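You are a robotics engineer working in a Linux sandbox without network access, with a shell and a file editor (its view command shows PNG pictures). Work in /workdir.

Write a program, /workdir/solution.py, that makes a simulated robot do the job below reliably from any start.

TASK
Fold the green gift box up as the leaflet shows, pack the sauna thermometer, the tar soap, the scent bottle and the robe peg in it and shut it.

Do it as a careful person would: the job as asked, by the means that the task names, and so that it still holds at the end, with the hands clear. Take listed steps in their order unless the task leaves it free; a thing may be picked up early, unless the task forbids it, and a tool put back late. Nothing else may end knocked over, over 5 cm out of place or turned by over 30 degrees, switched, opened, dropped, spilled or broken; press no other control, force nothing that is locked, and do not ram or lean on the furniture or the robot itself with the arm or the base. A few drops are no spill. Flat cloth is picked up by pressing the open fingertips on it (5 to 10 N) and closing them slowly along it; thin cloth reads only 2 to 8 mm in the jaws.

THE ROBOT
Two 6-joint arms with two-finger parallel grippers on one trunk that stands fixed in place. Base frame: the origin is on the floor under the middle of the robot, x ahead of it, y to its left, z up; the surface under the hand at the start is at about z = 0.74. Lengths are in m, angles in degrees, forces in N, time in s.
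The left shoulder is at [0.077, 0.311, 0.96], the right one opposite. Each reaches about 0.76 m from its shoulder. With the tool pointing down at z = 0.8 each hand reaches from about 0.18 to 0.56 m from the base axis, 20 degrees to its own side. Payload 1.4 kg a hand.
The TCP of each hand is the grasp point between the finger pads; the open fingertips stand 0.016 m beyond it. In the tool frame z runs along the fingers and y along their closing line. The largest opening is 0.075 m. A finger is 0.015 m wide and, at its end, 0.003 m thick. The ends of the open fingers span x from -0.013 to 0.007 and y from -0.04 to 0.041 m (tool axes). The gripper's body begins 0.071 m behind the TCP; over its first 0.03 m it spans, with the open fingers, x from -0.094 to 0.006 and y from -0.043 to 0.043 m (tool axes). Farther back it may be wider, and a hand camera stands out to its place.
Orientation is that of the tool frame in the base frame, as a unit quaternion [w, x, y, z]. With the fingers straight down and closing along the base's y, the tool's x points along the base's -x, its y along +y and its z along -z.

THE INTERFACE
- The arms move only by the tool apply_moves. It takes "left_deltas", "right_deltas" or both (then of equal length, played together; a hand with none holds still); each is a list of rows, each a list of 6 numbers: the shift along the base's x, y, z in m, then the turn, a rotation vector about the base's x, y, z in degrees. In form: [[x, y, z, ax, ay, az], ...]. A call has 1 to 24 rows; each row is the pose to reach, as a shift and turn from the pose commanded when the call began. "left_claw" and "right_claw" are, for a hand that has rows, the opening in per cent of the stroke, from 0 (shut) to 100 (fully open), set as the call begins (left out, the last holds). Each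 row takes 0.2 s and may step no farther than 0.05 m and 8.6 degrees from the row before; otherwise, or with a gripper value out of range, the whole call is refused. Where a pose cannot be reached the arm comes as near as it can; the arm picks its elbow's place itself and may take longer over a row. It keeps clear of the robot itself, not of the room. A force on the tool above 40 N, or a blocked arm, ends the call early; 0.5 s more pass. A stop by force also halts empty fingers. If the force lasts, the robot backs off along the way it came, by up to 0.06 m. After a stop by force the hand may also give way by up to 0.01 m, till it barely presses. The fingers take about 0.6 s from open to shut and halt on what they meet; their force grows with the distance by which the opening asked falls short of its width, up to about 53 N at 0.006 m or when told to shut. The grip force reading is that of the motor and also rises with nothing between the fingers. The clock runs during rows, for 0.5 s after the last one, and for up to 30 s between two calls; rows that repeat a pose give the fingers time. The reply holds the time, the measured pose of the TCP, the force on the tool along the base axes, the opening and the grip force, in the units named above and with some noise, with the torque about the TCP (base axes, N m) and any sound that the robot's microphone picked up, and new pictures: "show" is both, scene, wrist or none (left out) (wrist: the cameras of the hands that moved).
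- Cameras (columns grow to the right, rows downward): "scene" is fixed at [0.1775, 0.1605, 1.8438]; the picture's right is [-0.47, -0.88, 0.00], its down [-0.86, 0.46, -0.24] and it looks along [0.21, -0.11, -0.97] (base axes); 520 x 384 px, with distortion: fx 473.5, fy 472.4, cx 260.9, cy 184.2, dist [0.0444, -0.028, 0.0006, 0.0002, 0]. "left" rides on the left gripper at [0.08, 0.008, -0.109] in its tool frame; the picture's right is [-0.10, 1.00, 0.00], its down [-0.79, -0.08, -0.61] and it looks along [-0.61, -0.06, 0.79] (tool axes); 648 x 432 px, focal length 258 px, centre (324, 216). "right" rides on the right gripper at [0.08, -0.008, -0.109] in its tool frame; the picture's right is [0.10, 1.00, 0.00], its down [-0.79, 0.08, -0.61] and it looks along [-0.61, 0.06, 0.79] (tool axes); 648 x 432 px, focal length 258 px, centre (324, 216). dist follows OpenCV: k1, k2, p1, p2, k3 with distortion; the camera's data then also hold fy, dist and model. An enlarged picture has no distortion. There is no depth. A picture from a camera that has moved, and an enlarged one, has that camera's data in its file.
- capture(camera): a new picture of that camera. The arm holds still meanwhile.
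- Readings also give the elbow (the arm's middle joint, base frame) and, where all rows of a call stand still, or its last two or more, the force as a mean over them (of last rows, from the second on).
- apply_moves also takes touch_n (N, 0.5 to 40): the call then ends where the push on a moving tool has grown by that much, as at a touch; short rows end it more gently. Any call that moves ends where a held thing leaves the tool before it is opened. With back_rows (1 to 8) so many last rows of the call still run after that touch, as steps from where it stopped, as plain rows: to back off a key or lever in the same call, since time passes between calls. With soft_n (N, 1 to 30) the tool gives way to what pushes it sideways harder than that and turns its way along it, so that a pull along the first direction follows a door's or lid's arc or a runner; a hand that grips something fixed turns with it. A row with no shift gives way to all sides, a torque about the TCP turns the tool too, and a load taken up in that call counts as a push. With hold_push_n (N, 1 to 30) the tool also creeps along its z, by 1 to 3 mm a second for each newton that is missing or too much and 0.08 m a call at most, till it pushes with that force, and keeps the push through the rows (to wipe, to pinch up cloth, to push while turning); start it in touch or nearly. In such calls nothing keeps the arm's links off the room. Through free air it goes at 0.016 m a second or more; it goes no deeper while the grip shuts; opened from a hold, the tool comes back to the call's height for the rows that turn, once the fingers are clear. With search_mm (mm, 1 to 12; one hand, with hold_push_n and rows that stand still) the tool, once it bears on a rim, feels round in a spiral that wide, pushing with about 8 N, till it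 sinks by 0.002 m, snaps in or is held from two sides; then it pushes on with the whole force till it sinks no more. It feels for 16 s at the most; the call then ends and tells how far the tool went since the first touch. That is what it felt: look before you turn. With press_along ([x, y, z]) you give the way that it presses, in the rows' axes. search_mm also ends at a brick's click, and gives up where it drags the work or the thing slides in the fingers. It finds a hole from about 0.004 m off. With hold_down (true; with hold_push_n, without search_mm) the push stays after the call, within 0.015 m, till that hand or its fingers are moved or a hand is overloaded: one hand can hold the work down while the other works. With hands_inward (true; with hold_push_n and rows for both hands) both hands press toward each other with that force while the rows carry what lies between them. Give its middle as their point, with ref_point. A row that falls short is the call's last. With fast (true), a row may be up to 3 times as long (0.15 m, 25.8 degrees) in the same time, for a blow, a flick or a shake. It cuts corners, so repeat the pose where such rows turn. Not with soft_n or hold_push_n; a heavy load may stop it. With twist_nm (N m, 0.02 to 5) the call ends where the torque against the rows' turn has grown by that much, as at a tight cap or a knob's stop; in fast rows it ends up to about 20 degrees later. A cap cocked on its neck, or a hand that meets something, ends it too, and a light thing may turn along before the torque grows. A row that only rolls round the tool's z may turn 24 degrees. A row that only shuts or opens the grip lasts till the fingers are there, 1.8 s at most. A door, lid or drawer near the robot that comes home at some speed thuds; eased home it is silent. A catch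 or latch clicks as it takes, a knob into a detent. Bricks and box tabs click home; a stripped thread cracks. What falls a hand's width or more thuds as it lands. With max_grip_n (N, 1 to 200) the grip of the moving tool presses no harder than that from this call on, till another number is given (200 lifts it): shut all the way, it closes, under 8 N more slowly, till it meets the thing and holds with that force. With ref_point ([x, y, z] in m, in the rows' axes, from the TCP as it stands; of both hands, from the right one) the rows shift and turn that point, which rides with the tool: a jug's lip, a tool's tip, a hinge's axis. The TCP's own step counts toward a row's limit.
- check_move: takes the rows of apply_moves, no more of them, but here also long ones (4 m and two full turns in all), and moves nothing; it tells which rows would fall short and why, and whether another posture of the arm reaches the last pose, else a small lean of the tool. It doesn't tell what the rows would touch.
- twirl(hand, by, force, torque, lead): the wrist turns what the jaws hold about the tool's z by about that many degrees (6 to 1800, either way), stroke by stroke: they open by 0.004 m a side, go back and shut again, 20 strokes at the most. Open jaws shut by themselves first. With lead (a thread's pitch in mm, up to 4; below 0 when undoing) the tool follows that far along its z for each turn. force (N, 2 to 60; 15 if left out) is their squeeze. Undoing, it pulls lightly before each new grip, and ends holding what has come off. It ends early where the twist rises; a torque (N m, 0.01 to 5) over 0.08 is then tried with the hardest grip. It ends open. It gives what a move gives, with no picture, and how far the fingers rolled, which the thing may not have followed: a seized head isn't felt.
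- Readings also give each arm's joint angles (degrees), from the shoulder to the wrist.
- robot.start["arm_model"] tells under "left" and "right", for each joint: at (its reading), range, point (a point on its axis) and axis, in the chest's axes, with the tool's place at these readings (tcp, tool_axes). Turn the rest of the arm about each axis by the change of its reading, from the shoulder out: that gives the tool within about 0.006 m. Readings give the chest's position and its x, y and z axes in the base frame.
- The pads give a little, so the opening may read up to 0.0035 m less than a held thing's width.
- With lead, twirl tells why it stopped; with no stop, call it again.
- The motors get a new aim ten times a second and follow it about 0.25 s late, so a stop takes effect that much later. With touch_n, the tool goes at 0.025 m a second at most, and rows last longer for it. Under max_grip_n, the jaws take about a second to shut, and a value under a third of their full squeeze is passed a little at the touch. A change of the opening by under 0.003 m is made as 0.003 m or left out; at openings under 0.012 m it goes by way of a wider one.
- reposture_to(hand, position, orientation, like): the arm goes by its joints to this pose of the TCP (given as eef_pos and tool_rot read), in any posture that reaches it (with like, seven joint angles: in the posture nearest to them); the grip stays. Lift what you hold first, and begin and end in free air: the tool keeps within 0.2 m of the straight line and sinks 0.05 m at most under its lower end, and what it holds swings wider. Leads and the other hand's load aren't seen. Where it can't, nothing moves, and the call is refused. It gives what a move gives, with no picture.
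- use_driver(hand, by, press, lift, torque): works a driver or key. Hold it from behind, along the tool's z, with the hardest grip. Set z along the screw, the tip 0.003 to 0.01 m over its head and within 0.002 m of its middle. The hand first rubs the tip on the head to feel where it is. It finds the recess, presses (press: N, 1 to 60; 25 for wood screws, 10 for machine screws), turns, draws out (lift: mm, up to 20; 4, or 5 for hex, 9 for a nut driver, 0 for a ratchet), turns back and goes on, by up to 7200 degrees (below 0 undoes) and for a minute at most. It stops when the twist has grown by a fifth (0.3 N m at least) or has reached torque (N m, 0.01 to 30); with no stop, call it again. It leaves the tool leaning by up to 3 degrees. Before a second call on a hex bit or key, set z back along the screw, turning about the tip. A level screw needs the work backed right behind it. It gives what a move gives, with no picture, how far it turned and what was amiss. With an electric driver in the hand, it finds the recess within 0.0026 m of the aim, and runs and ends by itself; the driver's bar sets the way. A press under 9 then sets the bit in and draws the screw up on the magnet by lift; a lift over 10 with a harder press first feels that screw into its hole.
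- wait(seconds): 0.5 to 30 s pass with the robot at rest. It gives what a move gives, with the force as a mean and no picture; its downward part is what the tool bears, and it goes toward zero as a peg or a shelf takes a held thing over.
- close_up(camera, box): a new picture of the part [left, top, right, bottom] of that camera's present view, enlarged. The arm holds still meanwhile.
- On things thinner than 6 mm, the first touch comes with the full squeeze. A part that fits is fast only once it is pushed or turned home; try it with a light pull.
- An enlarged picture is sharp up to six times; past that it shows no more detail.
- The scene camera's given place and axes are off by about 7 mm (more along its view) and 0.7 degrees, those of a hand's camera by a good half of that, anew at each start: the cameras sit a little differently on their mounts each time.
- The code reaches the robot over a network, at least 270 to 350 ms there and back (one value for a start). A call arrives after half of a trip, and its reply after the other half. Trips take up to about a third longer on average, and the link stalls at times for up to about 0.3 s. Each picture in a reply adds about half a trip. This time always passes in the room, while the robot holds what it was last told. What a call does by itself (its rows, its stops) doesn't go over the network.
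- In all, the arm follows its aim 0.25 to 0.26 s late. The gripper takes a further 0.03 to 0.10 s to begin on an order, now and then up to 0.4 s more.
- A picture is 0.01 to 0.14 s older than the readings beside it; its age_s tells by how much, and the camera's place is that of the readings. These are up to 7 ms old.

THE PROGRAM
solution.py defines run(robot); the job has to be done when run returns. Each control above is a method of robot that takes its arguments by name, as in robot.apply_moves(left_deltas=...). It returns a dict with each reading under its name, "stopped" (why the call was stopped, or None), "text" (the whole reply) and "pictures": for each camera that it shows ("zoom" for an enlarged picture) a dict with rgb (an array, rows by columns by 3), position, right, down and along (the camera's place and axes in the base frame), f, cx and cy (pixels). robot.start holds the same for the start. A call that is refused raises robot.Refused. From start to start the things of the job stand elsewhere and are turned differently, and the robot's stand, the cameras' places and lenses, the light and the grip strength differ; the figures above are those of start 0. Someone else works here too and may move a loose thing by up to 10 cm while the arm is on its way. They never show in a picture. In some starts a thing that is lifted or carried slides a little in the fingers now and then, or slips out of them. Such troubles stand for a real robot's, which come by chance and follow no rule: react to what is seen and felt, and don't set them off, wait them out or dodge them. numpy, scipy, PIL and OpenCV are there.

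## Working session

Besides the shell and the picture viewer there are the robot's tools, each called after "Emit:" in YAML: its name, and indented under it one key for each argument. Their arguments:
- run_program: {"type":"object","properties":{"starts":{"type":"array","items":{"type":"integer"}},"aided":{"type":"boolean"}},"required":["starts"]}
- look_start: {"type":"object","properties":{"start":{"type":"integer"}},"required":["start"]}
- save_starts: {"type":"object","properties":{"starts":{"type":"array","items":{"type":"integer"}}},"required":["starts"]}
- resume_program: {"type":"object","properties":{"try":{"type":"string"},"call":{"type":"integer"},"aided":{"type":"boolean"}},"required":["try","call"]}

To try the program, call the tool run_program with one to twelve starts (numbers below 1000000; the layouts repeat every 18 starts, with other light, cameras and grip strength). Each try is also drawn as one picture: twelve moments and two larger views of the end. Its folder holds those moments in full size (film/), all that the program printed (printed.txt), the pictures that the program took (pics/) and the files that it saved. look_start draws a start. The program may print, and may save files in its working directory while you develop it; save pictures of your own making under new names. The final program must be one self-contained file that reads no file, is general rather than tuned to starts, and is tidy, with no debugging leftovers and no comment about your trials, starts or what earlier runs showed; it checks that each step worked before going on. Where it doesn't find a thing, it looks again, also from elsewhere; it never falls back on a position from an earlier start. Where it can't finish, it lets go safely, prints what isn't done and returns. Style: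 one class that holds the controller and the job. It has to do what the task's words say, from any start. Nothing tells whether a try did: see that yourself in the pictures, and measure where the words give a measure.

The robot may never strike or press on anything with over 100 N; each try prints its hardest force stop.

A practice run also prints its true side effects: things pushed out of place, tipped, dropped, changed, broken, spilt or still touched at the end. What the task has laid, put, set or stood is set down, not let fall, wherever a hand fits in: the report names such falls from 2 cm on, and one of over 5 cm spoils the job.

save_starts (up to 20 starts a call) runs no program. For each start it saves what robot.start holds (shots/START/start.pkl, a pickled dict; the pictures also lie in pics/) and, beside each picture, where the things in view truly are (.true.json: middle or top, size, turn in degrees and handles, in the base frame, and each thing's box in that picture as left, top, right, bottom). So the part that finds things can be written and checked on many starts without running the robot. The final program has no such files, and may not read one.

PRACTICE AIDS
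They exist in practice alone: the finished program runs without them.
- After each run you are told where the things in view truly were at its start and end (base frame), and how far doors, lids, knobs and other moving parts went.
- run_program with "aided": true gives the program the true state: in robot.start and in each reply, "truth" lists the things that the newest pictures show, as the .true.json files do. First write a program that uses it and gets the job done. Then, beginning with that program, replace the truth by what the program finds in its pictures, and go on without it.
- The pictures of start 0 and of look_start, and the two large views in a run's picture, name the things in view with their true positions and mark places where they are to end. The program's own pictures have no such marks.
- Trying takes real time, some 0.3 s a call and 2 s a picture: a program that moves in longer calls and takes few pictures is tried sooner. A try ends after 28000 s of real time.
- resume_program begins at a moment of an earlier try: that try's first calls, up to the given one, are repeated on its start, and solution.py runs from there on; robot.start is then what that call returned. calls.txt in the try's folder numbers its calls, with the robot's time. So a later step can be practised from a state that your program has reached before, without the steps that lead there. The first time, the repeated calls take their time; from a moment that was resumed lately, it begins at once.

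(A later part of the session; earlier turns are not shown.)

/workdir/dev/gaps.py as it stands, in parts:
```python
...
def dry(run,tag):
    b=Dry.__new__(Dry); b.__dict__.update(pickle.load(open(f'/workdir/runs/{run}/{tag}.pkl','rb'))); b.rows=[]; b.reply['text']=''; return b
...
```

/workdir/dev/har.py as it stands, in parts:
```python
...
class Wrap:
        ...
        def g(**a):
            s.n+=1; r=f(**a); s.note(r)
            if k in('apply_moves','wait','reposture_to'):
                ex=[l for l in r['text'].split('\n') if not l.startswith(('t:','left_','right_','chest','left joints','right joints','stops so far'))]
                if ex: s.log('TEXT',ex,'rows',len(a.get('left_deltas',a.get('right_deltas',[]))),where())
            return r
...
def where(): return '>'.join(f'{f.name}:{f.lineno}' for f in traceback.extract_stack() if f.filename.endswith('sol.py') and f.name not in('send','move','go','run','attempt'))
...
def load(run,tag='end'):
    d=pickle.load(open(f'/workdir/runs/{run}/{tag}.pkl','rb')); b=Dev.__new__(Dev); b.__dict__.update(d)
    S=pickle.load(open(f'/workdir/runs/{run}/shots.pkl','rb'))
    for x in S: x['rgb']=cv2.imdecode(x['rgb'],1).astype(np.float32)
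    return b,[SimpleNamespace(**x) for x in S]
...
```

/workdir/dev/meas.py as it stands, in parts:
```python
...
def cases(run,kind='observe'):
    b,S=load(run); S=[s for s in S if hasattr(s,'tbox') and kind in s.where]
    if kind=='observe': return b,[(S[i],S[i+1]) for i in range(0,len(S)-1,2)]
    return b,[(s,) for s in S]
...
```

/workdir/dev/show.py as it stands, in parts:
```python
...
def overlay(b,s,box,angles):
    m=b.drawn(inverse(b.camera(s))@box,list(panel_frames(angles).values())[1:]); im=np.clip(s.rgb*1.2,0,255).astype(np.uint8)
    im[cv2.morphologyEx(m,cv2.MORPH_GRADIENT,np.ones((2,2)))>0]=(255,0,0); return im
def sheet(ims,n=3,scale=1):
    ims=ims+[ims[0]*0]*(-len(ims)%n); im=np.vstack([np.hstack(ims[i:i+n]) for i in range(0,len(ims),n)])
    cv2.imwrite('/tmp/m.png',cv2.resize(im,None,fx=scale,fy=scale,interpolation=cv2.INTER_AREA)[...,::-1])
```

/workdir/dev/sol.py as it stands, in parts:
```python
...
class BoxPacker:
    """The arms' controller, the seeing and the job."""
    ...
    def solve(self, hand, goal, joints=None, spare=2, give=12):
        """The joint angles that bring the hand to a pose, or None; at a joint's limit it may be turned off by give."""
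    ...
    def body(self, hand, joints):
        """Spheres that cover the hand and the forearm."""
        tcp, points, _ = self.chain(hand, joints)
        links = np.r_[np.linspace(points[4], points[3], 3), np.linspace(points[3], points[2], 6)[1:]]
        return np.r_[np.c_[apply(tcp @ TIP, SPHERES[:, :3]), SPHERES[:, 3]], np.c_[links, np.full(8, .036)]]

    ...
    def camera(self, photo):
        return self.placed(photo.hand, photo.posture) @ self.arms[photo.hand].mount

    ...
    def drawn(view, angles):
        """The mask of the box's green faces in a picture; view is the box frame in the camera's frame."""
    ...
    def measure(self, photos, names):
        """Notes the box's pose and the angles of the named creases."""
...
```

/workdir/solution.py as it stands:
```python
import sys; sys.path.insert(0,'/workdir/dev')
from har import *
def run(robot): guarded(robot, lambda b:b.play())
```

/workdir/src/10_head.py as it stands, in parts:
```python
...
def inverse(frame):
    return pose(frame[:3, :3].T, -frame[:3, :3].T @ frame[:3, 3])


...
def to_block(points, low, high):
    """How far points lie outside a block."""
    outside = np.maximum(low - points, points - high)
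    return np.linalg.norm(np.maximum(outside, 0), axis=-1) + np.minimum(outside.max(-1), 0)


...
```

```bash
cd /workdir; V=' thing \| cal ' N=60 W=130 tools/lg
```

```text
== 097_start1
[121 284s] seen 0.338,0.003,181 e-0,-0,0.1 
[129 302s] seen 0.374,0.032,186 e-1,-0,-0.0 
[139 324s] seen 0.376,0.032,186 e-1,1,-0.1 fs=13
[154 364s] seen 0.376,0.033,186 e-0,0,0.1 fs=92 ffe=-40 fbe=-40(+22)
[164 386s] seen 0.379,0.047,173 e-1,-0,-0.1 
[174 408s] seen 0.378,0.047,173 e-1,-0,-0.1 ns=14
[189 442s] seen 0.378,0.048,173 e-1,-0,-0.0 ns=92 nfe=-40 nbe=-40(+39)
[191 447s] check err -1,-28,0.1
[191 447s] TROUBLE the box is not where it was | shift_box:1107>approach:76>approach:1123>check_box:946
[201 465s] seen 0.378,0.048,173 e-0,-0,-0.0 fbe=-39(+22) nbe=-40(+39)
[203 472s] check err -1,-26,0.2
[203 472s] TROUBLE the box is not where it was | shift_box:1107>approach:76>approach:1123>check_box:946
[213 489s] seen 0.378,0.048,173 e-0,-0,-0.0 fbe=-39(+22) nbe=-40(+39)
[215 496s] check err -1,-27,0.1
[215 496s] TROUBLE the box is not where it was | shift_box:1107>approach:76>approach:1123>check_box:946
[225 513s] seen 0.378,0.048,173 e-0,-0,0.0 fbe=-39(+22) nbe=-40(+39)
[227 520s] check err -1,-26,0.1
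[227 520s] TROUBLE the box is not where it was | shift_box:1107>approach:76>approach:1123>check_box:946
[237 538s] seen 0.378,0.048,173 e-0,-0,0.0 fbe=-39(+22) nbe=-40(+39)
[247 561s] seen 0.375,-0.015,183 e-0,0,0.0 fbe=-39(+23) nbe=-40(+39)
[259 593s] seen 0.375,-0.015,183 e-1,-0,0.0 fs=82 ffe=91 fbe=-39(+10) nbe=-40(+39)
[271 625s] seen 0.375,-0.015,183 e-1,-0,0.0 fs=80 fbe=90(+6) nbe=-40(+39)
[280 644s] seen 0.375,-0.016,183 e-1,-0,-0.0 fs=92 ffe=91(-6) fbe=90(-6) nbe=-40(+39)
[290 667s] seen 0.379,0.003,180 e-0,0,0.1 ffe=91(-8) fbe=90(-6) nbe=-40(+39)
[301 698s] seen 0.379,0.003,180 e-0,0,-0.0 ffe=91(-6) fbe=90(-6) ns=82 nfe=94(-4) nbe=-40(+39)
[312 728s] seen 0.379,0.003,180 e-0,-0,0.0 ffe=91(-6) fbe=90(-6) nfe=94(-4) nbe=-40(+132)
[321 748s] seen 0.380,0.003,180 e-0,-0,0.0 ffe=91(-8) fbe=90(-6) ns=94 nfe=94(-6) nbe=-40(+132)
[331 771s] seen 0.380,0.003,180 e-0,-1,-0.1 wt=8 iw=-1(+5)
[341 797s] seen 0.380,0.003,180 e-1,-1,0.0 front=27 wt=11(+4) iw=2
[377 867s] seen 0.380,-0.045,180 e-1,1,0.1 front=51 wt=48(-21) iw=6(+25)
[379 874s] check err -5,1,-0.7
[387 890s] seen 0.381,0.004,179 e-0,1,0.0 wt=48(-26) iw=6(+32)
[389 897s] check err 5,1,0.3
[423 958s] seen 0.380,-0.016,180 e-0,2,0.1 front=24 wt=64(-34) iw=5(+34)
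[433 981s] seen 0.381,0.005,179 e0,-1,0.1 front=24(+5) wt=64(-34) iw=5(+35)
[435 988s] check err 4,-2,0.2
[457 1028s] seen 0.382,0.003,179 e-1,2,-0.0 front=48 wt=64(-58) iw=5(+63)
[495 1099s] seen 0.383,-0.010,179 e-1,-1,-0.0 front=53(+3) wt=32(+93) iw=0(+88)
[497 1106s] check err 1,-18,-2.0
[497 1106s] TROUBLE the box is not where it was | shift_box:1107>approach:76>approach:1123>check_box:946
[507 1123s] seen 0.383,-0.004,179 e-0,-0,0.0 front=46 wt=31(+101) iw=-0(+81)
[509 1130s] check err 5,-17,-1.2
[509 1130s] TROUBLE the box is not where it was | shift_box:1107>approach:76>approach:1123>check_box:946
[519 1147s] seen 0.382,0.003,179 e-1,-1,0.0 front=43(+5) wt=30(+101) iw=-0(+77)
[521 1153s] check err -4,-8,-0.3
[529 1169s] seen 0.382,0.005,180 e-1,-1,-0.1 front=14(+3) wt=38(-34) iw=1(+35)
[531 1176s] check err 5,-3,0.1
[539 1194s] seen 0.383,0.006,179 e-1,-0,-0.1 front=24 wt=38(-26) iw=1(+27)
[541 1200s] check err 5,-3,-0.3
[575 1262s] seen 0.382,0.006,179 e-2,-0,-0.1 front=14 wt=38(-32) iw=1(+30)
[577 1269s] check err 6,1,1.1
[585 1285s] seen 0.381,0.004,180 e-1,-0,-0.0 wt=38(-37) iw=1(+38)
[587 1292s] check err 4,-2,0.1
[621 1356s] seen 0.381,-0.011,180 e-2,2,-0.1 front=24 wt=69(-33) iw=1(+34)
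sol.Unfinished: the front wall is not locked
s0@82 s1@118 s2@121 s3@154 s4@189 s5@280 s6@321 end@621 
== 097_start14
[76 197s] seen 0.368,-0.026,186 e-1,0,-0.1 
[84 216s] seen 0.369,0.032,185 e-0,-0,-0.1 
[94 238s] seen 0.370,0.032,185 e-0,0,-0.1 fs=11
[108 273s] seen 0.370,0.034,185 e-0,-0,-0.2 fs=90 ffe=-39 fbe=-39
[110 280s] check err 6,-2,0.9
[118 295s] seen 0.380,0.047,173 e-1,-0,-0.2 
[128 316s] seen 0.376,0.048,173 e-1,-0,-0.2 ns=12
[144 352s] seen 0.376,0.048,173 e-1,-0,-0.2 ns=94 nfe=-43 nbe=-43(+42)
[154 373s] seen 0.366,0.008,177 e-0,-0,-0.1 ns=90 nbe=-43(+42)
[166 404s] seen 0.366,0.008,177 e-0,-0,-0.1 nbe=-43(+42) fs=82 ffe=93(-6)
[178 436s] seen 0.366,0.008,177 e-1,-0,-0.1 nbe=-43(+42) fs=78 ffe=93(-6) fbe=90(+3)
[187 455s] seen 0.366,0.008,177 e-1,-0,-0.2 nbe=-43(+42) fs=91 ffe=93(-7) fbe=90(+4)
[197 477s] seen 0.379,0.005,180 e-0,-0,-0.1 nbe=-43(+42) ffe=93(-9) fbe=90(+7)
[208 507s] seen 0.379,0.005,180 e-0,-0,-0.1 ns=82 nfe=92(-3) nbe=-43(+42) ffe=93(-7) fbe=90(+6)
[219 536s] seen 0.379,0.005,180 e-0,-0,-0.2 nfe=92(-4) nbe=-43(+135) ffe=93(-8) fbe=90(+4)
[228 555s] seen 0.380,0.005,180 e-0,-0,-0.2 ns=92 nfe=92(-5) nbe=-43(+135) ffe=93(-7) fbe=90(+5)
[238 578s] seen 0.380,0.005,180 e-0,-1,-0.2 wt=8 iw=-1(+6)
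[248 603s] seen 0.380,0.005,180 e-1,-1,-0.1 front=27 wt=10(-15) iw=2(+18)
[265 637s] TEXT ['heard: click, click'] rows 4 fold_front:1553>act:1550>roll_front:1520>go_front:1441
[272 649s] seen 0.379,0.005,180 e-1,-1,-0.3 front=90(-6) wt=80(-11) iw=99(-35)
[288 680s] TEXT ['stopped in row 2 (right hand): the force on the tool passed its limit at 40 N (the readings are from after the s
[288 680s] TROUBLE stopped in row 2 (right hand): the force on the tool passed its limit at 40 N (the readings are from after the 
[298 698s] seen 0.380,0.005,181 e-1,-1,-0.1 front=90(-5) wt=81(-12) iw=98(-37)
[314 728s] TEXT ['stopped in row 2 (right hand): the force on the tool passed its limit at 40 N (the readings are from after the s
[314 728s] TROUBLE stopped in row 2 (right hand): the force on the tool passed its limit at 40 N (the readings are from after the 
[324 746s] seen 0.381,0.007,182 e-1,0,-0.1 wt=81(+11)
[331 764s] seen 0.381,0.007,182 e-1,0,-0.1 
[341 787s] seen 0.354,0.198,180 e0,-0,-0.1 
[351 808s] seen 0.356,0.198,180 e-0,-0,-0.1 fw=9
[367 844s] seen 0.356,0.198,180 e0,-0,-0.0 fw=99
[369 851s] check err 6,-2,-0.2
[377 865s] seen 0.380,0.231,175 e1,-0,-0.0 
[387 887s] seen 0.378,0.231,175 e1,-0,0.1 nw=13
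[391 898s] TEXT ["left hand row 3 (row 3: the arm would meet the robot's body; short by 0.003 m and 0.0 degrees)"] rows 9 fold_edg
[391 898s] TROUBLE a hand fell short of its pose | fold:1377>sweep:1338>step:1320>send:549
[401 916s] seen 0.366,0.184,172 e1,-1,0.0 
[403 922s] check err 7,-2,0.1
[411 938s] seen 0.382,0.229,175 e0,-1,0.0 
[421 960s] seen 0.381,0.230,175 e1,-0,0.0 nw=25(-6)
[437 996s] seen 0.391,0.230,173 e1,-1,0.1 nw=101
[439 1002s] check err 8,-1,0.4
[447 1016s] seen 0.384,0.231,175 e1,-1,0.0 
[457 1039s] seen 0.385,0.233,175 e1,-1,0.0 flap=16(-3)
[470 1069s] seen 0.384,0.233,175 e1,-2,0.1 flap=58(-3)
[472 1075s] check err 8,-2,0.3
[480 1093s] seen 0.352,0.002,180 e-1,0,0.0 
[490 1117s] seen 0.352,0.002,180 e-1,-0,-0.1 
[505 1150s] seen 0.352,0.002,180 e-1,-0,-0.0 
[520 1185s] seen 0.352,0.002,180 e-1,-0,-0.0 
[536 1221s] seen 0.352,0.002,180 e-1,-0,-0.0 
[552 1255s] seen 0.352,0.002,180 e-0,-1,-0.1 
[565 1284s] seen 0.352,0.003,180 e-0,-1,-0.2 bw=14
[578 1312s] seen 0.353,0.000,180 e-0,-0,-0.2 bw=17(-3)
[590 1339s] seen 0.352,0.001,180 e6,-1,0.2 lid=70
[600 1362s] seen 0.352,0.002,180 e-1,0,-0.4 lid=94 flap=85(+3)
s0@61 s1@73 s2@76 s3@108 s4@144 s5@187 s6@228 s7@331 s8@367 s9@437 s10@470 s11@480 s12@505 s13@520 s14@536 s15@552 s16@600 end@600 
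== 097_start2
[89 223s] seen 0.346,0.077,164 e-1,-1,0.1 
[97 242s] seen 0.371,0.039,180 e-1,-0,0.1 
[105 258s] seen 0.373,0.027,186 e-1,0,0.1 
[115 280s] seen 0.373,0.027,185 e-1,1,0.0 fs=13
[129 317s] seen 0.373,0.028,185 e-1,0,0.1 fs=90 ffe=-38 fbe=-38(+20)
[139 339s] seen 0.378,0.046,173 e-1,-0,0.1 
[149 361s] seen 0.376,0.046,173 e-2,-0,0.1 ns=15
[165 397s] seen 0.376,0.046,173 e-2,-1,0.1 ns=94 nfe=-43 nbe=-43(+43)
[167 403s] check err -5,-6,-0.3
[175 419s] seen 0.380,0.007,180 e-1,0,0.0 ns=90 nbe=-43(+43) fbe=-38(+20)
[187 450s] seen 0.380,0.007,180 e-2,-0,0.1 nbe=-43(+43) fs=82 ffe=93(-4)
[189 457s] check err -6,-3,0.2
[199 482s] seen 0.380,0.007,180 e-2,0,0.0 nbe=-43(+43) fs=77 ffe=93(-4) fbe=90(+3)
[208 501s] seen 0.380,0.007,180 e-2,0,0.1 nbe=-43(+43) fs=91 ffe=93(-6)
[219 532s] seen 0.380,0.007,180 e-2,1,-0.0 ns=82 nfe=92(-5) nbe=-43(+43)
[230 562s] seen 0.380,0.007,180 e-1,0,0.1 nfe=92(-7) nbe=-43(+135) ffe=93(-7) fbe=90(-6)
[239 581s] seen 0.381,0.007,180 e-1,-0,0.0 ns=92 nfe=92(-6) nbe=-43(+135) ffe=93(-5) fbe=90(-5)
[249 604s] seen 0.380,0.006,180 e-1,-1,0.1 wt=8 iw=-0(+6)
[259 630s] seen 0.380,0.006,180 e-2,-1,0.0 front=26 wt=11 iw=2
[276 664s] TEXT ['heard: click, click'] rows 4 fold_front:1553>act:1550>roll_front:1520>go_front:1441
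[283 676s] seen 0.380,0.007,180 e-1,0,0.1 front=90 wt=82(+17) iw=98(-8)
[290 694s] seen 0.380,0.007,180 e-1,0,0.1 
[300 717s] seen 0.350,0.202,180 e0,-1,0.2 
[310 739s] seen 0.352,0.202,180 e-0,-0,0.2 fw=15
[326 775s] seen 0.351,0.203,180 e0,-1,0.1 fw=96
[336 796s] seen 0.381,0.231,175 e1,-1,0.1 
[346 819s] seen 0.380,0.231,175 e0,-1,0.2 nw=15(-5)
[361 852s] seen 0.381,0.231,174 e1,-1,0.2 nw=100(+3)
[371 874s] seen 0.381,0.231,174 e0,-1,0.2 flap=16
[384 904s] seen 0.381,0.231,174 e1,-1,0.2 flap=55
[386 911s] check err 3,-3,-0.2
[394 928s] seen 0.350,0.001,180 e-1,0,0.2 
[409 964s] seen 0.350,0.001,180 e-1,0,0.2 
[424 998s] seen 0.350,0.001,180 e-1,0,0.2 
[428 1012s] TROUBLE the scent bottle is not in the fingers | bring:1224>carry:1188
[438 1029s] seen 0.350,0.001,180 e-1,-0,0.2 
[456 1071s] seen 0.350,0.001,180 e-1,-0,0.2 
[471 1104s] seen 0.350,0.001,180 e-1,0,0.2 
[484 1133s] seen 0.350,0.002,180 e-0,2,0.1 bw=15
[496 1160s] seen 0.350,0.002,180 e7,-4,0.3 lid=69
[496 1160s] TROUBLE the box is not where it was | act:1644>shut_lid:1624>check_box:946
[506 1177s] seen 0.350,0.002,180 e-0,-0,0.1 bw=47(-9) lid=37(+14)
[517 1201s] seen 0.350,0.003,180 e-2,3,1.5 lid=52
[517 1201s] TROUBLE the lid has not come down | act:1644>shut_lid:1627
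[527 1218s] seen 0.350,0.004,180 e-1,1,0.1 bw=48(-5) lid=38(+10)
[538 1242s] seen 0.350,0.005,180 e-2,-1,0.6 lid=53
[538 1242s] TROUBLE the lid has not come down | act:1644>shut_lid:1627
[548 1259s] seen 0.350,0.006,180 e-1,1,0.2 bw=48(-5) lid=38(+11)
[559 1283s] seen 0.350,0.006,180 e-2,-1,0.7 lid=52
[559 1283s] TROUBLE the lid has not come down | act:1644>shut_lid:1627
[569 1300s] seen 0.351,0.007,180 e-1,0,0.3 bw=48(-6) lid=38(+12)
[580 1323s] seen 0.351,0.008,180 e-2,-1,1.1 lid=53
[580 1323s] TROUBLE the lid has not come down | act:1644>shut_lid:1627
[590 1341s] seen 0.351,0.009,180 e-1,-0,0.4 bw=48(-6) lid=37(+13)
sol.Unfinished: the lid is not shut
s0@61 s1@86 s2@89 s3@129 s4@165 s5@208 s6@239 s7@290 s8@326 s9@361 s10@384 s11@394 s12@409 s13@424 s14@456 s15@471 end@590 
== 097_start3
[78 203s] TROUBLE the scent bottle is not in the fingers | bring:1224>carry:1188
[126 297s] seen 0.279,0.069,172 e-1,-0,0.1 
[134 315s] seen 0.313,0.009,184 e-1,1,0.1 
[142 335s] seen 0.339,-0.034,192 e-0,1,0.1 
[152 357s] seen 0.342,-0.034,192 e0,1,0.1 fs=7
[168 396s] seen 0.342,-0.033,192 e-0,1,-0.1 fs=91 ffe=-39 fbe=-39(+22)
[178 417s] seen 0.357,0.065,179 e-1,1,0.1 
[181 426s] TEXT ["right hand row 7 (row 7: the arm would meet the robot's body; short by 0.004 m and 1.0 degrees)"] rows 10 fold_e
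[181 426s] TROUBLE a hand fell short of its pose | fold:1373>nip:1294>send:549
[185 431s] TEXT ["right hand row 1 (row 1: the arm would meet the robot's body; short by 0.017 m and 1.0 degrees)"] rows 6 fold_ed
[189 436s] TEXT ["right hand row 1 (row 1: the arm would meet the robot's body; short by 0.024 m and 1.0 degrees)"] rows 6 fold_ed
[193 441s] TEXT ["right hand row 1 (row 1: the arm would meet the robot's body; short by 0.024 m and 1.0 degrees)"] rows 6 fold_ed
[196 446s] seen 0.357,0.065,179 e-1,0,0.0 
[199 455s] TEXT ["right hand row 5 (row 5: the arm would meet the robot's body; short by 0.013 m and 1.0 degrees)"] rows 10 fold_e
[199 455s] TROUBLE a hand fell short of its pose | fold:1373>nip:1294>send:549
[203 460s] TEXT ["right hand row 1 (row 1: the arm would meet the robot's body; short by 0.02 m and 1.0 degrees)"] rows 6 fold_edg
[207 465s] TEXT ["right hand row 2 (row 2: the arm would meet the robot's body; short by 0.006 m and 0.0 degrees)"] rows 6 fold_ed
[217 482s] seen 0.357,0.065,179 e-1,0,0.0 
[220 492s] TEXT ["right hand row 8 (row 8: the arm would meet the robot's body; short by 0.018 m and 3.0 degrees)"] rows 10 fold_e
[220 492s] TROUBLE a hand fell short of its pose | fold:1373>nip:1294>send:549
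[224 496s] TEXT ["right hand row 1 (row 1: the arm would meet the robot's body; short by 0.023 m and 1.0 degrees)"] rows 6 fold_ed
[228 502s] TEXT ["right hand row 1 (row 1: the arm would meet the robot's body; short by 0.017 m and 1.0 degrees)"] rows 6 fold_ed
[232 507s] TEXT ["right hand row 1 (row 1: the arm would meet the robot's body; short by 0.016 m and 1.0 degrees)"] rows 6 fold_ed
[235 512s] seen 0.357,0.065,179 e-1,0,0.1 
[238 521s] TEXT ["right hand row 5 (row 5: the arm would meet the robot's body; short by 0.009 m and 1.0 degrees)"] rows 10 fold_e
[238 521s] TROUBLE a hand fell short of its pose | fold:1373>nip:1294>send:549
[242 526s] TEXT ["right hand row 2 (row 2: the arm would meet the robot's body; short by 0.01 m and 0.0 degrees)"] rows 6 fold_edg
[252 543s] seen 0.357,0.065,179 e-1,0,0.1 
[255 552s] TEXT ["right hand row 7 (row 7: the arm would meet the robot's body; short by 0.005 m and 1.0 degrees)"] rows 10 fold_e
[255 552s] TROUBLE a hand fell short of its pose | fold:1373>nip:1294>send:549
[259 557s] TEXT ["right hand row 1 (row 1: the arm would meet the robot's body; short by 0.008 m and 0.0 degrees)"] rows 6 fold_ed
[263 562s] TEXT ["right hand row 1 (row 1: the arm would meet the robot's body; short by 0.015 m and 1.0 degrees)"] rows 6 fold_ed
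[267 567s] TEXT ["right hand row 1 (row 1: the arm would meet the robot's body; short by 0.017 m and 1.0 degrees)"] rows 6 fold_ed
[270 572s] seen 0.357,0.065,179 e-2,0,0.1 
sol.Unfinished: the near side is not folded up
s0@62 s1@123 s2@126 s3@168 end@270 
```

```bash
cd /workdir
cat dev/show.py dev/meas.py
```

```text
from har import *
def overlay(b,s,box,angles):
    m=b.drawn(inverse(b.camera(s))@box,list(panel_frames(angles).values())[1:]); im=np.clip(s.rgb*1.2,0,255).astype(np.uint8)
    im[cv2.morphologyEx(m,cv2.MORPH_GRADIENT,np.ones((2,2)))>0]=(255,0,0); return im
def sheet(ims,n=3,scale=1):
    ims=ims+[ims[0]*0]*(-len(ims)%n); im=np.vstack([np.hstack(ims[i:i+n]) for i in range(0,len(ims),n)])
    cv2.imwrite('/tmp/m.png',cv2.resize(im,None,fx=scale,fy=scale,interpolation=cv2.INTER_AREA)[...,::-1])
"""offline test of measure on saved observe photos"""
from har import *
def cases(run,kind='observe'):
    b,S=load(run); S=[s for s in S if hasattr(s,'tbox') and kind in s.where]
    if kind=='observe': return b,[(S[i],S[i+1]) for i in range(0,len(S)-1,2)]
    return b,[(s,) for s in S]
def test(run,kind='observe',show=True,every=1):
    b,C=cases(run,kind); out=[]
    for ph in C[::every]:
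        s=ph[-1]; b.box=s.box; b.angles=dict(s.angles); T=b.W@s.tbox
        names=getattr(s,'loose',None)
        if names is None: names=[k for k in PANELS if k in s.tangles and abs(s.angles[k]-s.tangles[k])>1.5]
        if kind!='observe': names=()
        t0=time.time(); BoxPacker.measure(b,ph,names); d=inverse(T)@b.box
        e={k:b.angles[k]-s.tangles[k] for k in PANELS if k in names and k in s.tangles}
        out.append((d[0,3]*1000,d[1,3]*1000,heading(d[:,0]),e,s.tangles))
        if show: print(s.n,f'{time.time()-t0:.1f}s {d[0,3]*1000:.1f},{d[1,3]*1000:.1f},{heading(d[:,0]):.1f}',' '.join(f'{short(k)}{s.tangles[k]:.0f}{v:+.0f}' for k,v in e.items() if abs(v)>1.5))
    return out
if __name__=='__main__':
    for r in sys.argv[1:]: print(r); test(r)
```

```bash
cd /workdir; sed -i 's/list(panel_frames(angles).values())\[1:\]); im/angles); im/' dev/show.py; cat > /tmp/t.py <<'E'
from show import *
from meas import cases
b,C=cases('097_start14'); print([c[1].n for c in C])
ims=[]
for c in C:
    if c[1].n in (144,272):
        for s in c: ims.append(overlay(b,s,b.W@s.tbox,s.tangles)[:330])
sheet(ims,2)
E
tools/py /tmp/t.py
```

```text
[76, 84, 94, 108, 118, 128, 144, 154, 166, 178, 187, 197, 208, 219, 228, 238, 248, 272, 298, 324, 331, 341, 351, 367, 377, 387, 401, 411, 421, 437, 447, 457, 470, 480, 490, 505, 520, 536, 552, 565, 578, 600]
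```

View /tmp/m.png

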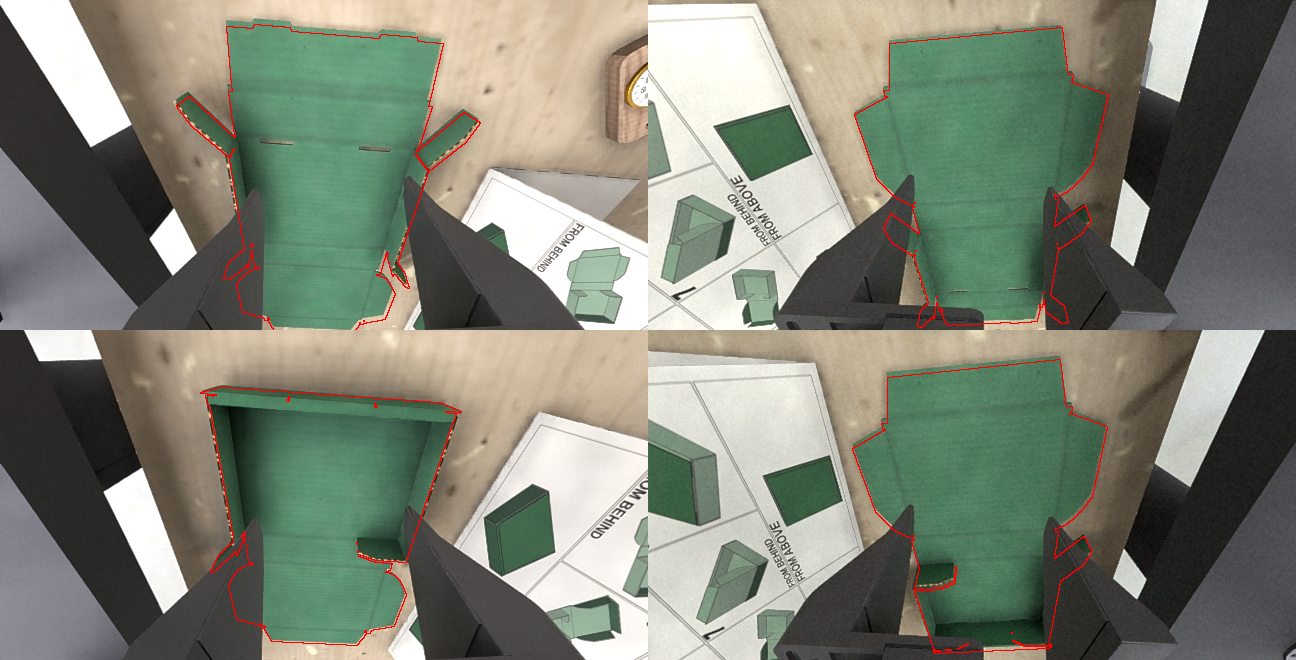

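```bash
cd /workdir; cat > /tmp/t.py <<'E'
from show import *
ims=[]
for run,ns in (('097_start14',(110,369,472,590)),('097_start2',(167,496))):
    b,S=load(run)
    for s in S:
        if s.n in ns:
            im=overlay(b,s,b.W@s.tbox,s.tangles)[:330].copy(); b.box=s.box; b.angles=dict(s.angles); BoxPacker.measure(b,[s],['lid'] if 'shut_lid' in s.where and 'approach' not in s.where else ())
            m=b.drawn(inverse(b.camera(s))@b.box,b.angles)[:330]; im[cv2.morphologyEx(m,cv2.MORPH_GRADIENT,np.ones((2,2)))>0]=(0,0,255); ims.append(im); print(s.n,s.hand,s.where[-70:])
sheet(ims,2)
E
tools/py /tmp/t.py
```

```text
110 left >achieve:1657><lambda>:1117>shift_box:1107>approach:1123>check_box:943
369 left >achieve:1657><lambda>:1117>shift_box:1107>approach:1123>check_box:943
472 left >achieve:1657><lambda>:1117>shift_box:1107>approach:1123>check_box:943
590 left close_lid:1647>achieve:1657>act:1644>shut_lid:1624>check_box:943
167 left >achieve:1657><lambda>:1117>shift_box:1107>approach:1123>check_box:943
496 left close_lid:1647>achieve:1657>act:1644>shut_lid:1624>check_box:943
```

View /tmp/m.png

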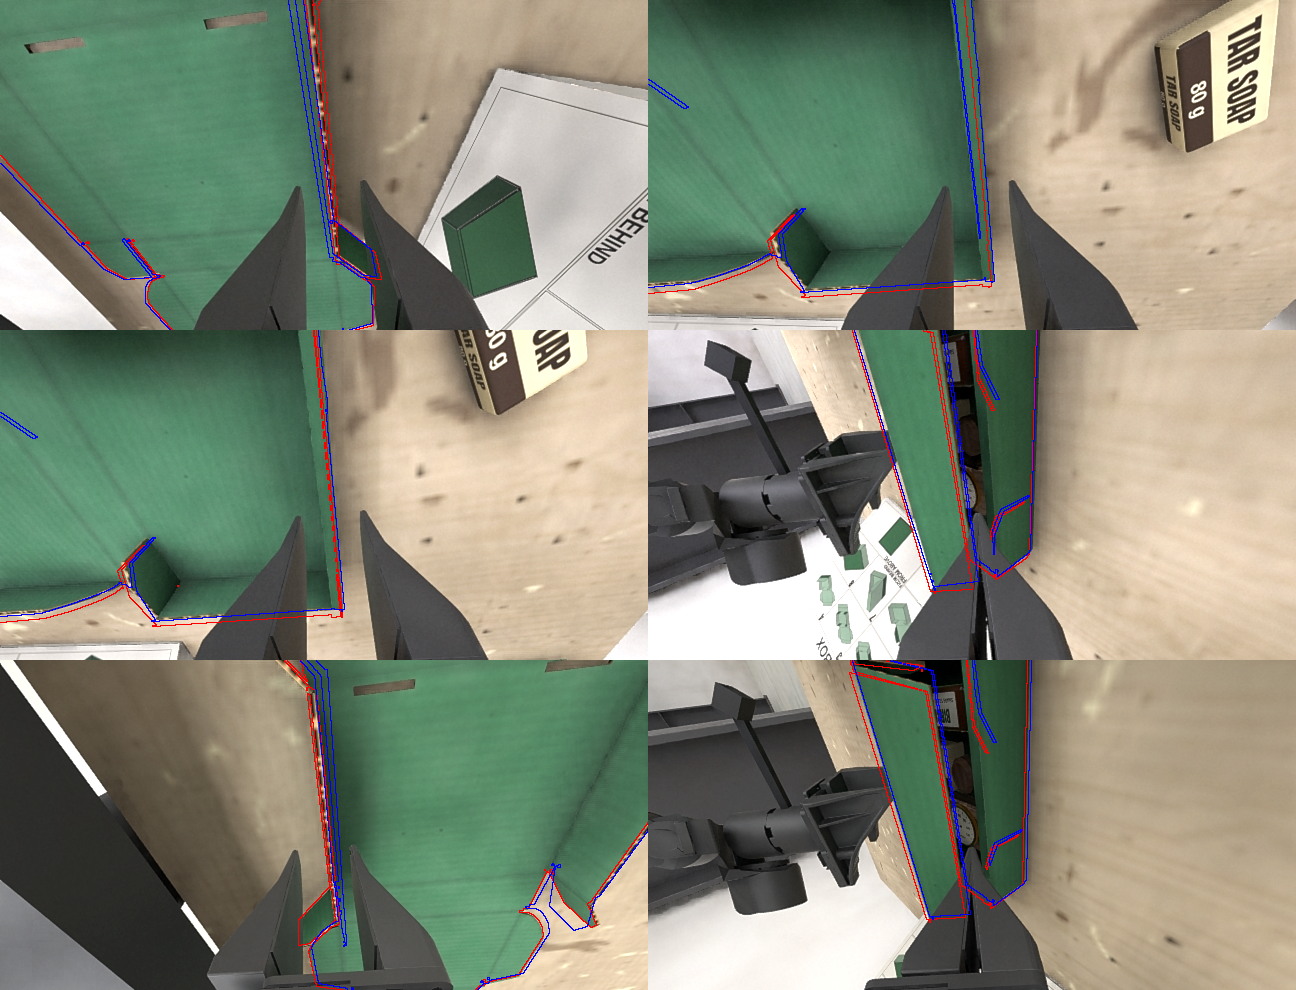

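```bash
cd /workdir; python3 - <<'E'
import pickle
d=pickle.load(open('dev/plat.pkl','rb')); print(type(d),len(d)); print(d[:2] if isinstance(d,list) else list(d.items())[:3])
E
grep -l check_move runs/*/solution.py | tail -3; f=$(grep -l check_move runs/*/solution.py | tail -1); head -40 $f; head -c 600 $(dirname $f)/printed.txt
```

```text
<class 'list'> 497
[(array([[-0.28158605,  0.94400164,  0.17195989,  0.222     ],
       [ 0.84579293,  0.32882269, -0.42013089,  0.12913757],
       [-0.45314856,  0.02713946, -0.89102179,  0.79306492],
       [ 0.        ,  0.        ,  0.        ,  1.        ]]), array([ 42.60546787,  -7.45024103, 156.45046518,   6.24205079,
        78.88351244, -26.11535127])), (array([[-0.93934239,  0.3058875 , -0.15514091,  0.175     ],
       [ 0.31357168,  0.94917672, -0.0271358 ,  0.09816426],
       [ 0.13895564, -0.07413761, -0.98751959,  0.77587836],
       [ 0.        ,  0.        ,  0.        ,  1.        ]]), array([ 48.77797633,  20.68885496, 129.73640053,  34.31410825,
        82.26964119,  30.29701368]))]
runs/019_start0/solution.py
runs/033_start0/solution.py
runs/051_start0/solution.py
import sys; sys.path.insert(0,'/workdir/dev')
from ex import *
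import re
def run(robot):
    C=begin(robot,'050_start0/shift'); L,R=C.L,C.R; rng=np.random.default_rng(1); out=[]
    def row(h,T):
        T=T@inv(TIP); return np.r_[T[:3,3]-h.cmd[:3,3],np.degrees(rotvec(T[:3,:3]@h.cmd[:3,:3].T))].tolist()
    for i in range(500):
        h=L
        while True:
            T=tool([.15,rng.uniform(-.05,.3),rng.uniform(.66,.80)],rng.uniform(-100,100),rng.uniform(0,1)**2*30,rng.uniform(-180,180))
            a=[pose(p=[x,0,0])@T for x in (.2,0)]
            if all(h.kin.ik(T@inv(TIP))[1]<.001 for T in a): break
        t=robot.check_move(left_deltas=[row(h,T) for T in a])['text']; out.append((a,t))
        if i<3: print(t)
    pickle.dump(out,open('plat.pkl','wb'))
left hand would fall short: row 2 (row 2: the arm would meet the robot's body; short by 0.072 m and 0.0 degrees; no clear posture reaches the last pose from here)
left hand would fall short: row 2 (row 2: the arm would meet the robot's body; short by 0.025 m and 0.0 degrees; no clear posture reaches the last pose from here)
left hand would fall short: row 2 (row 2: the arm would meet the robot's body; short by 0.113 m and 0.0 degrees; no clear posture reaches the last pose from here)
```

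```bash
cd /workdir; cat > /tmp/t.py <<'E'
from gaps import *
D=pickle.load(open('/workdir/dev/plat.pkl','rb'))
b=dry('096_start14','s2'); b.leaflet=None
b0=dry('090_start0','s14'); b0.leaflet=None; b=b0
a=b.arms[L]; a.base=np.eye(4); a.offset=np.zeros(6)
rows=[]
for T,q in D:
    q=b.solve(L,T,give=0)
    if q is None: continue
    S=b.body(L,q); g=to_block(S[:,:3],np.array([-.2,-.44,.8]),np.array([.16,.44,.85]))-S[:,3]
    rows.append((g.min(),g.argmin(),*S[g.argmin(),:3],T[2,3]))
rows=np.array(rows); print(len(rows),np.percentile(rows[:,0]*1000,[0,5,25,50,75,95,100]).round())
for i in np.unique(rows[:,1]).astype(int):
    r=rows[rows[:,1]==i]
    if len(r)>2: print(i,(SPHERES[i]*1000).round() if i<len(SPHERES) else 'link',len(r),np.percentile(r[:,0]*1000,[0,25,50,75,100]).round(),'z',np.percentile(r[:,4],[0,50,100]).round(3))
print(len(SPHERES))
E
tools/py /tmp/t.py; grep -n "width" runs/051_start0/*.txt | head -3; head -3 runs/051_start0/calls.txt
```

```text
497 [-24. -17.  -9.  -5.  -1.   4.  44.]
0 [ 4. 40. -4.  2.] 6 [-9. -5. -1.  1.  4.] z [0.802 0.806 0.818]
2 [  2.  41. -20.   4.] 5 [-1.  4.  4.  5.  5.] z [0.795 0.805 0.808]
5 [ -2.  46. -40.   8.] 13 [-12.  -6.  -2.   2.   5.] z [0.801 0.837 0.84 ]
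9 [ -6.  50. -60.  12.] 56 [-13.  -6.  -3.   1.  18.] z [0.782 0.834 0.856]
16 [  2. -41. -20.   4.] 4 [-8. -2. -0.  1.  3.] z [0.799 0.802 0.807]
19 [ -2. -46. -40.   8.] 10 [-12.  -8.  -8.  -7.   0.] z [0.794 0.837 0.848]
22 [-47. -46. -40.   8.] 3 [-14. -11.  -8.  -7.  -7.] z [0.835 0.836 0.843]
23 [ -6. -50. -60.  12.] 65 [-13.  -8.  -6.  -4.  31.] z [0.791 0.828 0.859]
27 [-67. -50. -60.  12.] 5 [-13. -13. -11. -11.  -8.] z [0.802 0.821 0.846]
28 [-85. -42. -95.  18.] 13 [-11. -10.  -9.  -9.  -1.] z [0.783 0.814 0.831]
40 [-12. -42. -95.  18.] 21 [-16. -12. -10.  -5.  -0.] z [0.782 0.815 0.851]
43 [-12.  42. -95.  18.] 5 [-9. -6. -5. -4. -2.] z [0.789 0.808 0.849]
44 [ -44.    0. -130.   34.] 3 [1. 1. 2. 2. 2.] z [0.795 0.803 0.807]
46 [ -44.    0. -180.   34.] 6 [-0.  1.  3.  4. 11.] z [0.807 0.84  0.848]
47 [  85.  -12. -130.   22.] 153 [-24. -14.  -9.  -5.  44.] z [0.781 0.825 0.916]
48 [  85.   12. -130.   22.] 119 [-8. -4. -2. -0. 22.] z [0.775 0.827 0.894]
52
1 3.7 s apply_moves
2 5.8 s apply_moves
3 8.0 s apply_moves
```

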